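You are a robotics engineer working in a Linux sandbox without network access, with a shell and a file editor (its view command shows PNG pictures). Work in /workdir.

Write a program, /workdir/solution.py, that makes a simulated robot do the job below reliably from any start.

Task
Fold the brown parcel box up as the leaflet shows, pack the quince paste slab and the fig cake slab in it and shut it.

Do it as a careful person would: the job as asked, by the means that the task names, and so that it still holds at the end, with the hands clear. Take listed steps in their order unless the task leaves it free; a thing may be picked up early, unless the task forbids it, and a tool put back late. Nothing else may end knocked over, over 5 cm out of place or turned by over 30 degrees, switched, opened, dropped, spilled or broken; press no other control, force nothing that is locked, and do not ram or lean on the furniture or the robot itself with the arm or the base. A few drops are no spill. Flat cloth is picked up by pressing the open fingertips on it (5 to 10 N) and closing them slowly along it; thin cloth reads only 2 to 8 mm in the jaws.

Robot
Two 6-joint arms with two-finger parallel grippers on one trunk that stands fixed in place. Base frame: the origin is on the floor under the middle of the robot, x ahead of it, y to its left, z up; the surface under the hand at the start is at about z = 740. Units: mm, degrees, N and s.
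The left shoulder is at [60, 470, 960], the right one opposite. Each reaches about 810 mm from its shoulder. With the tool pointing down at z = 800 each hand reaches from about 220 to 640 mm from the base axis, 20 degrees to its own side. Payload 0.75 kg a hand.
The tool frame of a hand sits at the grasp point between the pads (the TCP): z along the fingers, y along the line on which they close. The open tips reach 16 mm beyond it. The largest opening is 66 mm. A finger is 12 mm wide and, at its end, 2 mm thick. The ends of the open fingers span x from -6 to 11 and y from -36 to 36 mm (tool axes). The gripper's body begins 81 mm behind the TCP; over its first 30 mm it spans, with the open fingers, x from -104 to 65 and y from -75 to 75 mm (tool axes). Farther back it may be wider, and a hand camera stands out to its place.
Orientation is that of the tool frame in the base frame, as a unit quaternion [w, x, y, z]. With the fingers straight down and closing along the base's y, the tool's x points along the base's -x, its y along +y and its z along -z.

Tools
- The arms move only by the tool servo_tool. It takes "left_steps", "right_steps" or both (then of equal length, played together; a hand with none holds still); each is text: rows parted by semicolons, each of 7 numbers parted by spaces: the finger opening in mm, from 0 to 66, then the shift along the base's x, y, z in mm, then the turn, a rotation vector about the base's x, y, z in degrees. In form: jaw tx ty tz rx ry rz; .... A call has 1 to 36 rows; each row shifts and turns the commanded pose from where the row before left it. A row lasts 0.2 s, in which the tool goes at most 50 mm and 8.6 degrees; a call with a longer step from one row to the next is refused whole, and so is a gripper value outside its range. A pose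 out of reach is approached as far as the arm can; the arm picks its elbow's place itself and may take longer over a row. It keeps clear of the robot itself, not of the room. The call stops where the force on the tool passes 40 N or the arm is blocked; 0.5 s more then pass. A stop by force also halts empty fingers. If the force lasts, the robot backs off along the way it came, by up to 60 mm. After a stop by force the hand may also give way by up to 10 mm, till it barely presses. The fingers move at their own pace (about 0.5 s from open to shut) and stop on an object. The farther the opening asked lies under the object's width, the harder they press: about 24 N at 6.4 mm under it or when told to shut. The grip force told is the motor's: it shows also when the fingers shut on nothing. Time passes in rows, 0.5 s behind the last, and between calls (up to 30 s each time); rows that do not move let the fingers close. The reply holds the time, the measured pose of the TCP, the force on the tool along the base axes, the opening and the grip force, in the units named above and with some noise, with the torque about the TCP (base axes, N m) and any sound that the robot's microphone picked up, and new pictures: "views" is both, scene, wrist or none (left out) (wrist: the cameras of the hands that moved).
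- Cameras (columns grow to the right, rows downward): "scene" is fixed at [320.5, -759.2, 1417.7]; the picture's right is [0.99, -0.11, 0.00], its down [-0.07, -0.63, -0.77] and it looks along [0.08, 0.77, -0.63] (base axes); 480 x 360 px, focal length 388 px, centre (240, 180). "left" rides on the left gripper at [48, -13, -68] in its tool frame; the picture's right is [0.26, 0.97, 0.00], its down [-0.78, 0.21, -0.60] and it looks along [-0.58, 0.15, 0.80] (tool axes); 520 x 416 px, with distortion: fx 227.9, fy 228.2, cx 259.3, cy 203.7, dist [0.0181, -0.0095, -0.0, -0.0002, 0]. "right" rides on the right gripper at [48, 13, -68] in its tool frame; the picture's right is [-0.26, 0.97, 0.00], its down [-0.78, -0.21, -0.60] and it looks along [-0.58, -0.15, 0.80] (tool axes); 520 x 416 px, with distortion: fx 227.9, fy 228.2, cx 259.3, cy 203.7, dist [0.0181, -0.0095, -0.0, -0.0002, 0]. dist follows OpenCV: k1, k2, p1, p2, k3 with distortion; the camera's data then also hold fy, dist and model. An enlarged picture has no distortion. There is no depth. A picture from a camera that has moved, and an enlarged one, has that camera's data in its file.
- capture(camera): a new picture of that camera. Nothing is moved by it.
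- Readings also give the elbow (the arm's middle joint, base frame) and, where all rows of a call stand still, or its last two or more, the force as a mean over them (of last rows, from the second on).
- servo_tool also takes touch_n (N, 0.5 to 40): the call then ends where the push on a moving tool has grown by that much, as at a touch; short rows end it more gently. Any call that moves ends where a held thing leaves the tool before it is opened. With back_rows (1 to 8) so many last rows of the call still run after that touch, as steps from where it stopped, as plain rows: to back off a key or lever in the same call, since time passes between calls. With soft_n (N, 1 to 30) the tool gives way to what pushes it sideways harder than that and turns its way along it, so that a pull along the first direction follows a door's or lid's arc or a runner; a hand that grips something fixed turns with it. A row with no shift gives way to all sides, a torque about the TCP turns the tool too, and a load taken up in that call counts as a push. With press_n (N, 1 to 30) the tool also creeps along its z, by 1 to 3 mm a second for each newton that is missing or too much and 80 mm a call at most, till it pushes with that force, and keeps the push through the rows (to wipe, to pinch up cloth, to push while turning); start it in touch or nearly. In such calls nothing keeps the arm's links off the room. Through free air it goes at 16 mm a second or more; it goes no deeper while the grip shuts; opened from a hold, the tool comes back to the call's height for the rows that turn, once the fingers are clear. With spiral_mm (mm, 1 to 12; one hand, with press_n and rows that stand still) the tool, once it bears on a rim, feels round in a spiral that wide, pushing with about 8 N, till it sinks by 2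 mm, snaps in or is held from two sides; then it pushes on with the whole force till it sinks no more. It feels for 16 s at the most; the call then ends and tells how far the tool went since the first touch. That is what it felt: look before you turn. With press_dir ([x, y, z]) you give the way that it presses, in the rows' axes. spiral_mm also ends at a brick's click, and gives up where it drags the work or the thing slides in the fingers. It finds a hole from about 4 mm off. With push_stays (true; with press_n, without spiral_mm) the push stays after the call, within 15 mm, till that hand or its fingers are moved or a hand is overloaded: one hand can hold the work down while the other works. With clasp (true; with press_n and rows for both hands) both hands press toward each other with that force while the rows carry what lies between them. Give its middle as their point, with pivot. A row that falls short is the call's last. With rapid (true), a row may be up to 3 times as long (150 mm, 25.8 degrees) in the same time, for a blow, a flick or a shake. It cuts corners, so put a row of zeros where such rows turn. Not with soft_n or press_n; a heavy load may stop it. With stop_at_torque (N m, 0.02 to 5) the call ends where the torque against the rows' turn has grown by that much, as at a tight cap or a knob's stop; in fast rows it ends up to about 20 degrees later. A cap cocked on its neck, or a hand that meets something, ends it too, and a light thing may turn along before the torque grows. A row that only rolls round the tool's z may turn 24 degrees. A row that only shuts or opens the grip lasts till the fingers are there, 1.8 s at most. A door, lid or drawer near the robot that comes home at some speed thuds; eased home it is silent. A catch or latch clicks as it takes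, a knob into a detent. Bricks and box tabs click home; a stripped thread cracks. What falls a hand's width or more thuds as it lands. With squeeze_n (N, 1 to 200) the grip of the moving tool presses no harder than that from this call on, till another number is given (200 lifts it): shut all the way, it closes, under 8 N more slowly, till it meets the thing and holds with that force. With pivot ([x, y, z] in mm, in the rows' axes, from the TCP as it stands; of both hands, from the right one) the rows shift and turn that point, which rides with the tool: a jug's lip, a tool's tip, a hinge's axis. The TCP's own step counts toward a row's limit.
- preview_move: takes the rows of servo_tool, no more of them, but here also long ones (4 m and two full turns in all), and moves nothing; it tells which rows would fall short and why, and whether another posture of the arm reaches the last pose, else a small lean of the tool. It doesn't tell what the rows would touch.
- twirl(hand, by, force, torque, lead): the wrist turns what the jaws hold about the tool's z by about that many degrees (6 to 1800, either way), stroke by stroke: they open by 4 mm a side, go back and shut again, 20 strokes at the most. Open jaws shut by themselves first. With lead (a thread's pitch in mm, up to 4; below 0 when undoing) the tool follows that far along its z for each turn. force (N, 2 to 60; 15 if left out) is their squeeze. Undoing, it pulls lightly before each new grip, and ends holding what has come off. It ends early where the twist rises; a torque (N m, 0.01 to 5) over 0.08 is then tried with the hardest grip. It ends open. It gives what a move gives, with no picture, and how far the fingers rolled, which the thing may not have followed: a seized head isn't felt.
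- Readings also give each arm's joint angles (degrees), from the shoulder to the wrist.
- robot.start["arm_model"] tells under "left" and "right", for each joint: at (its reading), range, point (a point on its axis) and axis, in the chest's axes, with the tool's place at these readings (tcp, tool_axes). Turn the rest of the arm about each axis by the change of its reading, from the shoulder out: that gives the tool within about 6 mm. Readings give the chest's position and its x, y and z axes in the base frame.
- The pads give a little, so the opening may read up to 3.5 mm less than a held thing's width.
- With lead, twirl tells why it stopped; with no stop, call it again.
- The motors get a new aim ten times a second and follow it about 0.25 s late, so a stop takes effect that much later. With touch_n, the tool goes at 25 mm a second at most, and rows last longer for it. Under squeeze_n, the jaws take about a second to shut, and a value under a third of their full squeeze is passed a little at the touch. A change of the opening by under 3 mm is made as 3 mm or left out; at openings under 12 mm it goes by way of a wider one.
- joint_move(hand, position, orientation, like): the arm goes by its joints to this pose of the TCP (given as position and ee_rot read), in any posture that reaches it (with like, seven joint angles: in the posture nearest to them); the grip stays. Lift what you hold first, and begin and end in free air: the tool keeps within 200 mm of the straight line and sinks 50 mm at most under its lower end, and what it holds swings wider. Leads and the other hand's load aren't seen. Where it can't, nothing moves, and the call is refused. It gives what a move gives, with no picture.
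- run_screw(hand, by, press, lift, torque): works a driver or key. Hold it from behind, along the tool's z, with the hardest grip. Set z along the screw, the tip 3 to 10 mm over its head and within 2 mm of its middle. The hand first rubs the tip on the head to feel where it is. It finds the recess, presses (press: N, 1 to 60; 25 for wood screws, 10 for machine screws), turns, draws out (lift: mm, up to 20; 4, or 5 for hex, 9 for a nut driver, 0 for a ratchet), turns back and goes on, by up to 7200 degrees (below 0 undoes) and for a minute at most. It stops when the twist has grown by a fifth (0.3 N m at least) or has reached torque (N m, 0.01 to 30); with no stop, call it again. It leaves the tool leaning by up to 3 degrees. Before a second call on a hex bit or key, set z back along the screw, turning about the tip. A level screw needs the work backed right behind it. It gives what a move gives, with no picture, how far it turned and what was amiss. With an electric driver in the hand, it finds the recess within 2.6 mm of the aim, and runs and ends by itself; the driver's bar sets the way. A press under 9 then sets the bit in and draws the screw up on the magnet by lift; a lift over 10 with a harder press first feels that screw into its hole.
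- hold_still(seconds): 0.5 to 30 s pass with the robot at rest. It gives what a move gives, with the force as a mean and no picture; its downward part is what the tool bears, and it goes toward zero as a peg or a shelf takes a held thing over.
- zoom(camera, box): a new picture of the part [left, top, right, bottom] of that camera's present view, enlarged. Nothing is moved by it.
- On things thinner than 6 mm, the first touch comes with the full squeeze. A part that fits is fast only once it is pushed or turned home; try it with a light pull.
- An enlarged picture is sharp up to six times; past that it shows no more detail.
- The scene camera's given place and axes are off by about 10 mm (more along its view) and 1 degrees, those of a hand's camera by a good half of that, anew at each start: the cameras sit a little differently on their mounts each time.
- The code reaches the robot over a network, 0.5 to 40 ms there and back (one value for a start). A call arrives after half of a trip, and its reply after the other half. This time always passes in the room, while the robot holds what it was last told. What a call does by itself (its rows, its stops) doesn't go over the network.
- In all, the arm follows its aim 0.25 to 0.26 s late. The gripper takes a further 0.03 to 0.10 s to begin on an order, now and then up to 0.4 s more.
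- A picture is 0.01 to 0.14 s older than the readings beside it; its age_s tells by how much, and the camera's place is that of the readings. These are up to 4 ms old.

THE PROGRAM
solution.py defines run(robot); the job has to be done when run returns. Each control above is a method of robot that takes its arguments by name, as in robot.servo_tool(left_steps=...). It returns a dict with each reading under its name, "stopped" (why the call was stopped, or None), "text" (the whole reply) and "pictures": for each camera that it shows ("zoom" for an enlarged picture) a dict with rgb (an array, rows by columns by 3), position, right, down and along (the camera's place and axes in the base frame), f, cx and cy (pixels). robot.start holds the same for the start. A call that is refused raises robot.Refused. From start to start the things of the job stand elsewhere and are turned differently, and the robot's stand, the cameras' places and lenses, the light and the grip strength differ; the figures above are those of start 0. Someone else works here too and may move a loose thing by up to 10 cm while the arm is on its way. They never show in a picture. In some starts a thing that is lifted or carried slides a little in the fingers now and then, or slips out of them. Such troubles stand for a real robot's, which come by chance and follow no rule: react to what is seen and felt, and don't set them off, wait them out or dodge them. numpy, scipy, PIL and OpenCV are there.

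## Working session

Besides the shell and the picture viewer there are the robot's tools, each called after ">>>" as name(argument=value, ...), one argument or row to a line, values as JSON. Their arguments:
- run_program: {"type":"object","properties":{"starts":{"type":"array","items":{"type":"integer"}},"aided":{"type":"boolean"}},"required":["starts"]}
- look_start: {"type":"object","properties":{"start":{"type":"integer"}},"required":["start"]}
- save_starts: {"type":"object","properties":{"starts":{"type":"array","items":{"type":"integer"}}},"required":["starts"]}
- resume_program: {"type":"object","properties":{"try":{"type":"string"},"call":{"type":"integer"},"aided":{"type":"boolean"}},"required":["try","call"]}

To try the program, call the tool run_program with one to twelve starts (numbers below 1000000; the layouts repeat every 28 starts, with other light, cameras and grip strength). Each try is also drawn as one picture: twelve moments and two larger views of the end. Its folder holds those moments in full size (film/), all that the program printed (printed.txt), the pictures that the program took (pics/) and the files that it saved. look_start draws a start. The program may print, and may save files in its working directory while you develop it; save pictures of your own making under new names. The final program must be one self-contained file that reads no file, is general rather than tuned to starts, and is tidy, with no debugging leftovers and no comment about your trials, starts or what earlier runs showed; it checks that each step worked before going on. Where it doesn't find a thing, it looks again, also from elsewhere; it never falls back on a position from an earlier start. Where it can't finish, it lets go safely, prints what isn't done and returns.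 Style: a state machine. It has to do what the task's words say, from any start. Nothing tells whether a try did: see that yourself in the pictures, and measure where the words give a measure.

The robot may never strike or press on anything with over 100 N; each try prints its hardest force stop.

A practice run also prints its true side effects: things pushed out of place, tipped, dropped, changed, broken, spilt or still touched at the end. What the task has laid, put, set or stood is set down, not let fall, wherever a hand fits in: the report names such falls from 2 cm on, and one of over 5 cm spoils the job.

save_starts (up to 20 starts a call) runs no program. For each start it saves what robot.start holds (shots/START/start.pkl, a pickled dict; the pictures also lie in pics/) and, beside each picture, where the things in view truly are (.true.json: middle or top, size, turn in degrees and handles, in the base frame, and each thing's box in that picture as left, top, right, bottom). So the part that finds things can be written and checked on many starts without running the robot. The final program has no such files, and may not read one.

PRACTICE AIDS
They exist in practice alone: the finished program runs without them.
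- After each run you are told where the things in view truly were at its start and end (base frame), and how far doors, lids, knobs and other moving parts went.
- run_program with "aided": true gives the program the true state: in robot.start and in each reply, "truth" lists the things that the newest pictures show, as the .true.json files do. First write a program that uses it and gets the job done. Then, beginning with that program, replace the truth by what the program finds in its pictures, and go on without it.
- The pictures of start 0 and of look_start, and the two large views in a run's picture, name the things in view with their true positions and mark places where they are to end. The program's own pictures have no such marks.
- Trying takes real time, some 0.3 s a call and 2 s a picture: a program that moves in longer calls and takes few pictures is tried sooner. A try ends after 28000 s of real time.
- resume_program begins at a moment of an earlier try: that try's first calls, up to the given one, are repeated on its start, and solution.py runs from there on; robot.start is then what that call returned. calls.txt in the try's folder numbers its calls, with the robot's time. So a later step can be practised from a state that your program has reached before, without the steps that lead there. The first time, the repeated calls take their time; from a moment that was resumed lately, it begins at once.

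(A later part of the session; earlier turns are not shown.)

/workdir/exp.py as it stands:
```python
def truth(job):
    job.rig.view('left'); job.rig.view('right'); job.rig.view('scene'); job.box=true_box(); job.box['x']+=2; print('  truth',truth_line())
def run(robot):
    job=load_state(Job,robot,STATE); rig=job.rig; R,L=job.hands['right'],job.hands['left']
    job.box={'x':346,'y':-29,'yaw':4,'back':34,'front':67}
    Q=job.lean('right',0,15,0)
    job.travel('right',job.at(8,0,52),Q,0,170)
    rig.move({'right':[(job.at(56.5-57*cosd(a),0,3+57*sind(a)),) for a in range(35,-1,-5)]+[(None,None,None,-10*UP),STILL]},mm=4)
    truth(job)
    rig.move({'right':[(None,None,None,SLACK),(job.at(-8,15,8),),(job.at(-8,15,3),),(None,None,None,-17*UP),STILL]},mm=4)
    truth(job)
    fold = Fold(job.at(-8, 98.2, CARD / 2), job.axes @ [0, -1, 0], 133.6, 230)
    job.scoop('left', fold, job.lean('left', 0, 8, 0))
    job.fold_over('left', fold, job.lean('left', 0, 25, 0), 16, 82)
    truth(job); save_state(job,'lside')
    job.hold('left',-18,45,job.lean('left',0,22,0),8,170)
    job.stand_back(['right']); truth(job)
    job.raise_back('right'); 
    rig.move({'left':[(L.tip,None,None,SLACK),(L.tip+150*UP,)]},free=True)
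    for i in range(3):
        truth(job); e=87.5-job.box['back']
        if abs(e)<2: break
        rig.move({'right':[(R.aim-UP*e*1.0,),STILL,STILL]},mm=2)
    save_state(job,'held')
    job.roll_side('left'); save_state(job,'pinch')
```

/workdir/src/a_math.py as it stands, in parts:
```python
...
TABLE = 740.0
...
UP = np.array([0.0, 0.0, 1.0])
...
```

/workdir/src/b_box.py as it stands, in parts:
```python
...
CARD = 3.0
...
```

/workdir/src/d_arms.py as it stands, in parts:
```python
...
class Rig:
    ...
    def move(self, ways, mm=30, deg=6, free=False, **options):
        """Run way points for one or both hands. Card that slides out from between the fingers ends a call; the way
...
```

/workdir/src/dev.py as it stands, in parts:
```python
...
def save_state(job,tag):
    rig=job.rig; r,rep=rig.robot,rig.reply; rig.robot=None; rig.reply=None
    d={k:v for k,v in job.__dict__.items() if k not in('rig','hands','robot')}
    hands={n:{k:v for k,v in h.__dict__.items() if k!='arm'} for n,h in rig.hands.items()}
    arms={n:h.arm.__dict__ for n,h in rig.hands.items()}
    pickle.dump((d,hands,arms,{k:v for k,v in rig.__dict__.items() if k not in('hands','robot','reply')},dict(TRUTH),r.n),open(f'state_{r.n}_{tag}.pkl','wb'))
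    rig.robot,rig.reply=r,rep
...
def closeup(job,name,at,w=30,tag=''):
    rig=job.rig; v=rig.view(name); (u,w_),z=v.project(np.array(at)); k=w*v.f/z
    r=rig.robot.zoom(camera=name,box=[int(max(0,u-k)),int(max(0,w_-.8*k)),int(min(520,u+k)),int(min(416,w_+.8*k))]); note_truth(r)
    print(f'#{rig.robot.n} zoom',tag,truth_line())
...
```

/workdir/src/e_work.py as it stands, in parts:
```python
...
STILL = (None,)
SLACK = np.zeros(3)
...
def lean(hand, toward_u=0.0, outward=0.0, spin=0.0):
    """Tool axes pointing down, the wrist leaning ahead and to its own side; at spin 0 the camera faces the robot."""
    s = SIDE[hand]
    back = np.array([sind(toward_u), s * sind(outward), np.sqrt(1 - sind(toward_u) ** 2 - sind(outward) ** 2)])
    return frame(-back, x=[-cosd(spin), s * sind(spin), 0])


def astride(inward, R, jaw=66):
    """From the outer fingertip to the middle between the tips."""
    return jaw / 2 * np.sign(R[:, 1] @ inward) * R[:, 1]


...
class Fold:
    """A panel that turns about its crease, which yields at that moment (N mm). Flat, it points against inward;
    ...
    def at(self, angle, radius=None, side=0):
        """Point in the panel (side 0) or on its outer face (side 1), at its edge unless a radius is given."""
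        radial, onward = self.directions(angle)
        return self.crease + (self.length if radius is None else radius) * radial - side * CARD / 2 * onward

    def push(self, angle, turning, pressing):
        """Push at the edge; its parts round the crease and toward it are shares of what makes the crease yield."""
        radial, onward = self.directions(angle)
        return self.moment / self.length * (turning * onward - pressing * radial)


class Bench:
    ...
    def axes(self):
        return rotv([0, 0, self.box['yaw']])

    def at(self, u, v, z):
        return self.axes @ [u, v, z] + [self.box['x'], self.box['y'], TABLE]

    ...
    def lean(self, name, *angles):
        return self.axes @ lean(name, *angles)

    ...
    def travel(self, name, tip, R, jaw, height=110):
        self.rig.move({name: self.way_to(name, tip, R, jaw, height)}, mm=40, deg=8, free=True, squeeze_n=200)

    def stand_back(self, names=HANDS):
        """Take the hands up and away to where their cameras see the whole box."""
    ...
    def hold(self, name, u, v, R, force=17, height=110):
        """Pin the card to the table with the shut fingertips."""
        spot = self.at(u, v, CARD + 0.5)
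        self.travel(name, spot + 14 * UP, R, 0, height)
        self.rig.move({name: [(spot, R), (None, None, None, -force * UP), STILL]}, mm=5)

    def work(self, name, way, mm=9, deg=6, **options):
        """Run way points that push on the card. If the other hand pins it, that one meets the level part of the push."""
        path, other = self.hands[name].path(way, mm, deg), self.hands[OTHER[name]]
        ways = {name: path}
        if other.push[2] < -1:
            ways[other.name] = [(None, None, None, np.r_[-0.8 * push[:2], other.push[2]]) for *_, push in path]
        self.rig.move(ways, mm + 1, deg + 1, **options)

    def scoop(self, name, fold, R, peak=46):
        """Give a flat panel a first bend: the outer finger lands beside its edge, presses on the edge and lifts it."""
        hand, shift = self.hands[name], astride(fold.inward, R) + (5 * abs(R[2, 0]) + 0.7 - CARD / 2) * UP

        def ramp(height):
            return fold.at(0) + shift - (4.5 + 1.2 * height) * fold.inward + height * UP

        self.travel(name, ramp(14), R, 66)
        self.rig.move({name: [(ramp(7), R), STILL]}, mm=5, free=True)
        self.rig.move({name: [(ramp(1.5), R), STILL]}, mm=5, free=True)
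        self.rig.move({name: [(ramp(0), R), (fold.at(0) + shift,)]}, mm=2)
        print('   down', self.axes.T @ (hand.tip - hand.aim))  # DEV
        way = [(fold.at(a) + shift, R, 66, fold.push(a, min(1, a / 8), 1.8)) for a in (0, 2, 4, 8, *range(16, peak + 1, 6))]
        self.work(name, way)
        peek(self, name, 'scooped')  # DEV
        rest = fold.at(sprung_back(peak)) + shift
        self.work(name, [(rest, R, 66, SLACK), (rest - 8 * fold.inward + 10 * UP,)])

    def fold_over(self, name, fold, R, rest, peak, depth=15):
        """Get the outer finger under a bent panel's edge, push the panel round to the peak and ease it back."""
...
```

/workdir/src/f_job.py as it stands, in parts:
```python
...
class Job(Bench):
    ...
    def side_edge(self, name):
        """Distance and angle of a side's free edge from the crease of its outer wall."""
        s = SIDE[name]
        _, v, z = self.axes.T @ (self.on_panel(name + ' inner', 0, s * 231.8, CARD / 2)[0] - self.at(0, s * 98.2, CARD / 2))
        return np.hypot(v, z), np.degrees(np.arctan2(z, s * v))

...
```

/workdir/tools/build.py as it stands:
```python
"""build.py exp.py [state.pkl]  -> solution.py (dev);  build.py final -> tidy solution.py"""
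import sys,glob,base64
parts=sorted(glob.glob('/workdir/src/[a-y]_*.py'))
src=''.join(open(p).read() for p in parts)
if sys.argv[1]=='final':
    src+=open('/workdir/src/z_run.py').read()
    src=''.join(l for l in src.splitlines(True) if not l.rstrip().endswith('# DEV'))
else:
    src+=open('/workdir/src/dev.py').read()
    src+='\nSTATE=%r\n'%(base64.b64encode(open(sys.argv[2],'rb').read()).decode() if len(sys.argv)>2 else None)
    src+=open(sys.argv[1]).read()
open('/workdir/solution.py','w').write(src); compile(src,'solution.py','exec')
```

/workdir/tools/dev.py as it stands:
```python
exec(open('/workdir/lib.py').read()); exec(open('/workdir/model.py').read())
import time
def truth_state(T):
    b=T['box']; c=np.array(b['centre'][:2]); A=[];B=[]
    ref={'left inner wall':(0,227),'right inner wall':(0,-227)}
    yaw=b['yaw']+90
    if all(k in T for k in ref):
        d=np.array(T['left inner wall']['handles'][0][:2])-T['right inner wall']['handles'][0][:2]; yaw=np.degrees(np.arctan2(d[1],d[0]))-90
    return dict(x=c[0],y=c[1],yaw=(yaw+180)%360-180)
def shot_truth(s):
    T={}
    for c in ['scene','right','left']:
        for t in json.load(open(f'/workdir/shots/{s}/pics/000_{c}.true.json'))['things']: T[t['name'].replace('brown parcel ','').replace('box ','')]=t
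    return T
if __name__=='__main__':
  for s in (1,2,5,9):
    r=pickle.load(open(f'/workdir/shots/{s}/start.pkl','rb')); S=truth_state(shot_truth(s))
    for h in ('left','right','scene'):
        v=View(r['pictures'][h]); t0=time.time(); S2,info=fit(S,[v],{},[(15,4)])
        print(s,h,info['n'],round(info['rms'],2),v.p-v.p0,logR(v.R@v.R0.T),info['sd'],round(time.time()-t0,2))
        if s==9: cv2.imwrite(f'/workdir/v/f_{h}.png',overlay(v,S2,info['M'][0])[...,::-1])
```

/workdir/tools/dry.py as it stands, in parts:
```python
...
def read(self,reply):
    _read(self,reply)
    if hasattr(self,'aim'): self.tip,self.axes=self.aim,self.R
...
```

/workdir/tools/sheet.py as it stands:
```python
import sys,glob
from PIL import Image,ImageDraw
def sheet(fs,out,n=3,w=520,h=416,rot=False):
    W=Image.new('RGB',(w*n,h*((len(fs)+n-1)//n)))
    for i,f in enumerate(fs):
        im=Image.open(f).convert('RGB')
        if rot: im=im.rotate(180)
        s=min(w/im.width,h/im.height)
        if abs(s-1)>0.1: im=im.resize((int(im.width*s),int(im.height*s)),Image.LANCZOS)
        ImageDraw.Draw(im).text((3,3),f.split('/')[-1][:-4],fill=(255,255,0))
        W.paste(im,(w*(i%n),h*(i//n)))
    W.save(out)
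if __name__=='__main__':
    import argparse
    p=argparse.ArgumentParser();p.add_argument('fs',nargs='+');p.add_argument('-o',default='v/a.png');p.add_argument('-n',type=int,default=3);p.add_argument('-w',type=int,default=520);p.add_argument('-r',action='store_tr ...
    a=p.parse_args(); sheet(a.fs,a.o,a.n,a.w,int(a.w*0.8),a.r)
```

>>> resume_program(
  try="071_start0",
  call=141,
  aided=true,
)

```text
start 0: the program crashed; ended at 290 s after 26 calls; force stops 1, the hardest at 43 N; side effects: sweet box is still touched; picture: runs/072_start0/film.png
truly, at the start (base frame, mm): brown parcel box middle [331.0, 38.0, 741.0], turned -89.0 degrees; quince paste slab middle [463.0, 295.0, 750.0], turned -106.0 degrees; brown parcel box inside top [335.0, 38.0, 743.0], turned -89.0 degrees; fig cake slab middle [377.0, -335.0, 750.0], turned -114.0 degrees; brown parcel box left back ear middle [416.0, 160.0, 741.0], turned to 0.0 degrees (shut 90.0, open 0.0); brown parcel box right wall top middle [334.0, -129.0, 741.0], turned to 0.0 degrees (shut 90.0, open 0.0); brown parcel box right inner wall middle [335.0, -164.0, 741.0], turned to 0.0 degrees (shut 90.0, open 0.0); brown parcel box left wall top middle [327.0, 205.0, 741.0], turned to 0.0 degrees (shut 90.0, open 0.0); brown parcel box left inner wall middle [326.0, 240.0, 741.0], turned to 0.0 degrees (shut 90.0, open 0.0); brown parcel box right outer wall middle [334.0, -93.0, 741.0], turned to -0.0 degrees (shut 90.0, open 0.0); brown parcel box left outer wall middle [328.0, 169.0, 741.0], turned to -0.0 degrees (shut 90.0, open 0.0); brown parcel box right front ear middle [246.0, -84.0, 741.0], turned to -0.0 degrees (shut 90.0, open 0.0); brown parcel box left lid wing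 middle [505.0, 153.0, 741.0], turned to 0.0 degrees (shut 90.0, open 0.0); brown parcel box right back ear middle [421.0, -80.0, 741.0], turned to 0.0 degrees (shut 90.0, open 0.0); brown parcel box left front ear middle [241.0, 156.0, 741.0], turned to -0.0 degrees (shut 90.0, open 0.0); brown parcel box back wall middle [420.0, 40.0, 741.0], turned to -0.0 degrees (shut 90.0, open 0.0)
truly, at the end (base frame, mm): brown parcel box middle [346.0, -28.0, 741.0], turned -86.0 degrees; quince paste slab middle [463.0, 295.0, 750.0], turned -106.0 degrees; brown parcel box inside top [350.0, -28.0, 743.0], turned -86.0 degrees; fig cake slab middle [377.0, -335.0, 750.0], turned -114.0 degrees; brown parcel box front wall middle [278.0, -33.0, 772.0], turned to 68.8 degrees (shut 90.0, open 0.0); brown parcel box back wall middle [429.0, -22.0, 760.0], turned to 33.8 degrees (shut 90.0, open 0.0); brown parcel box left front ear middle [295.0, 64.0, 780.0], turned to 89.6 degrees (shut 90.0, open 0.0); brown parcel box left back ear middle [407.0, 72.0, 780.0], turned to 88.5 degrees (shut 90.0, open 0.0); brown parcel box right front ear middle [309.0, -127.0, 780.0], turned to 86.7 degrees (shut 90.0, open 0.0); brown parcel box left outer wall middle [336.0, 103.0, 742.0], turned to 0.0 degrees (shut 90.0, open 0.0); brown parcel box right back ear middle [421.0, -118.0, 780.0], turned to 89.1 degrees (shut 90.0, open 0.0); brown parcel box right outer wall middle [355.0, -159.0, 742.0], turned to 0.1 degrees (shut 90.0, open 0.0); brown parcel box left wall top middle [334.0, 139.0, 742.0], turned to 0.4 degrees (shut 90.0, open 0.0); brown parcel box lid middle [502.0, -16.0, 808.0], turned to -0.3 degrees (shut 90.0, open 0.0); brown parcel box right wall top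 middle [358.0, -194.0, 742.0], turned to 0.1 degrees (shut 90.0, open 0.0); brown parcel box left inner wall middle [331.0, 174.0, 742.0], turned to 0.6 degrees (shut 90.0, open 0.0)
truly, parts that move: brown parcel box left back ear turns from 90 (shut) to 0 (open) degrees: 0 at the start, 0 to 88.5 on the way, 88.5 at the end; brown parcel box right wall top turns from 90 (shut) to 0 (open) degrees: 0 at the start, 0 to 0.1 on the way, 0.1 at the end; brown parcel box right inner wall turns from 90 (shut) to 0 (open) degrees: 0 at the start, 0 to 0 on the way, -0 at the end; brown parcel box left wall top turns from 90 (shut) to 0 (open) degrees: 0 at the start, 0 to 0.4 on the way, 0.4 at the end; brown parcel box left inner wall turns from 90 (shut) to 0 (open) degrees: 0 at the start, -0.1 to 0.6 on the way, 0.6 at the end; brown parcel box right outer wall turns from 90 (shut) to 0 (open) degrees: -0 at the start, -0 to 0.2 on the way, 0.1 at the end; brown parcel box left outer wall turns from 90 (shut) to 0 (open) degrees: -0 at the start, -0 to 0.2 on the way, 0 at the end; brown parcel box right front ear turns from 90 (shut) to 0 (open) degrees: -0 at the start, -19.1 to 172 on the way, 86.7 at the end
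  truth T[345,-29,741 y4 t0] back=34 front=69 lbe=88 lfe=90 rbe=89 rfe=87
  truth T[346,-28,741 y4 t0] back=34 front=69 lbe=88 lfe=90 rbe=89 rfe=87
   down [ 0.1 -0.1  0.4]
#156 scooped [ 0.  -4.   0.9] [-2.  4. -1.] 65.9 T[346,-28,741 y4 t0] back=34 front=69 lbe=88 lfe=90 rbe=89 rfe=87
#160 peak [ 1.7 -3.5 -0.1] [-5.  6.  0.] 31.9 T[346,-28,741 y4 t0] back=34 front=69 lbe=88 lfe=90 rbe=89 rfe=87
  truth T[346,-28,741 y4 t0] back=34 front=69 lbe=88 lfe=90 rbe=89 rfe=87
NOTE  ['left hand out of reach, approached as far as the arm can=row 7 (row 7: the arm would meet the other arm; short by 31.0 mm and 0.0 degrees)']
NOTE stopped in row 11 (left hand): the force on the tool passed its limit at 43 N (the reading []
Traceback (most recent call last):
  File "solution.py", line 1028, in run
    job.hold('left',-18,45,job.lean('left',0,22,0),8,170)
    ~~~~~~~~^^^^^^^^^^^^^^^^^^^^^^^^^^^^^^^^^^^^^^^^^^^^^
  File "solution.py", line 651, in hold
    self.rig.move({name: [(spot, R), (None, None, None, -force * UP), STILL]}, mm=5)
    ~~~~~~~~~~~~~^^^^^^^^^^^^^^^^^^^^^^^^^^^^^^^^^^^^^^^^^^^^^^^^^^^^^^^^^^^^^^^^^^^
  File "solution.py", line 478, in move
    raise Hitch(stop)
<run_path>.Hitch: stopped in row 11 (left hand): the force on the tool passed its limit at 43 N (the readings are from after the stop) (hand on the other arm); the commanded pose is now the measured one
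```

```bash
cd /workdir; ls runs/072_start0 runs/072_start0/pics | grep -v json | tr '\n' ' '; python3 tools/sheet.py $(ls runs/072_start0/pics/*_left.png | sed -n 2,4p) runs/072_start0/film/0[456]*.png
```

```text
runs/072_start0: calls.txt film film.png pics printed.txt solution.py state_164_lside.pkl  runs/072_start0/pics: 178_zoom.png 182_left.png 183_right.png 184_scene.png 186_left.png 187_right.png 188_scene.png 194_left.png 199_left.png 201_left.png 202_right.png 203_scene.png 
```

View /workdir/v/a.png

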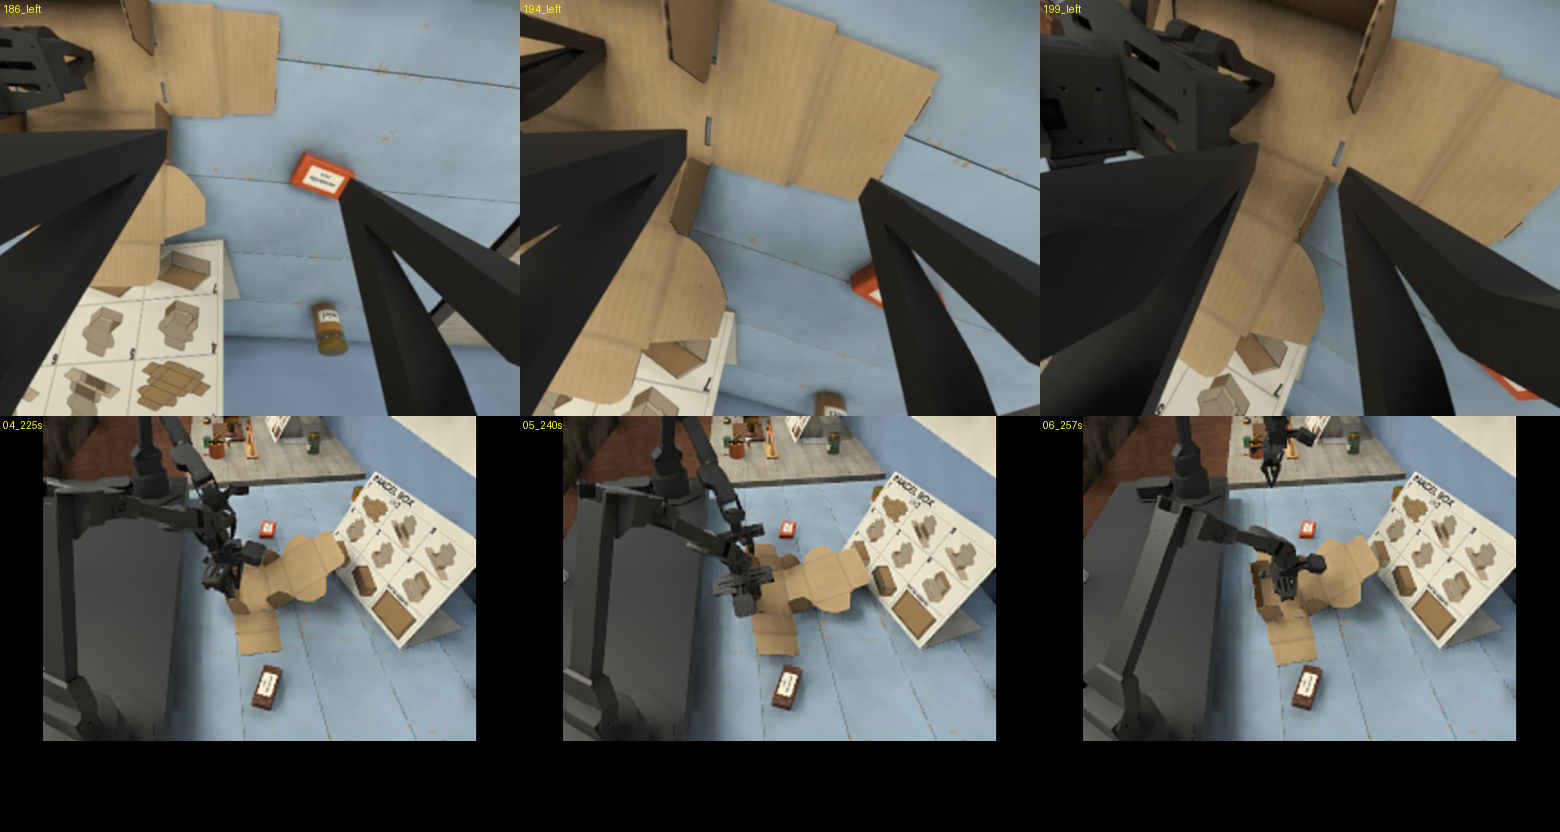

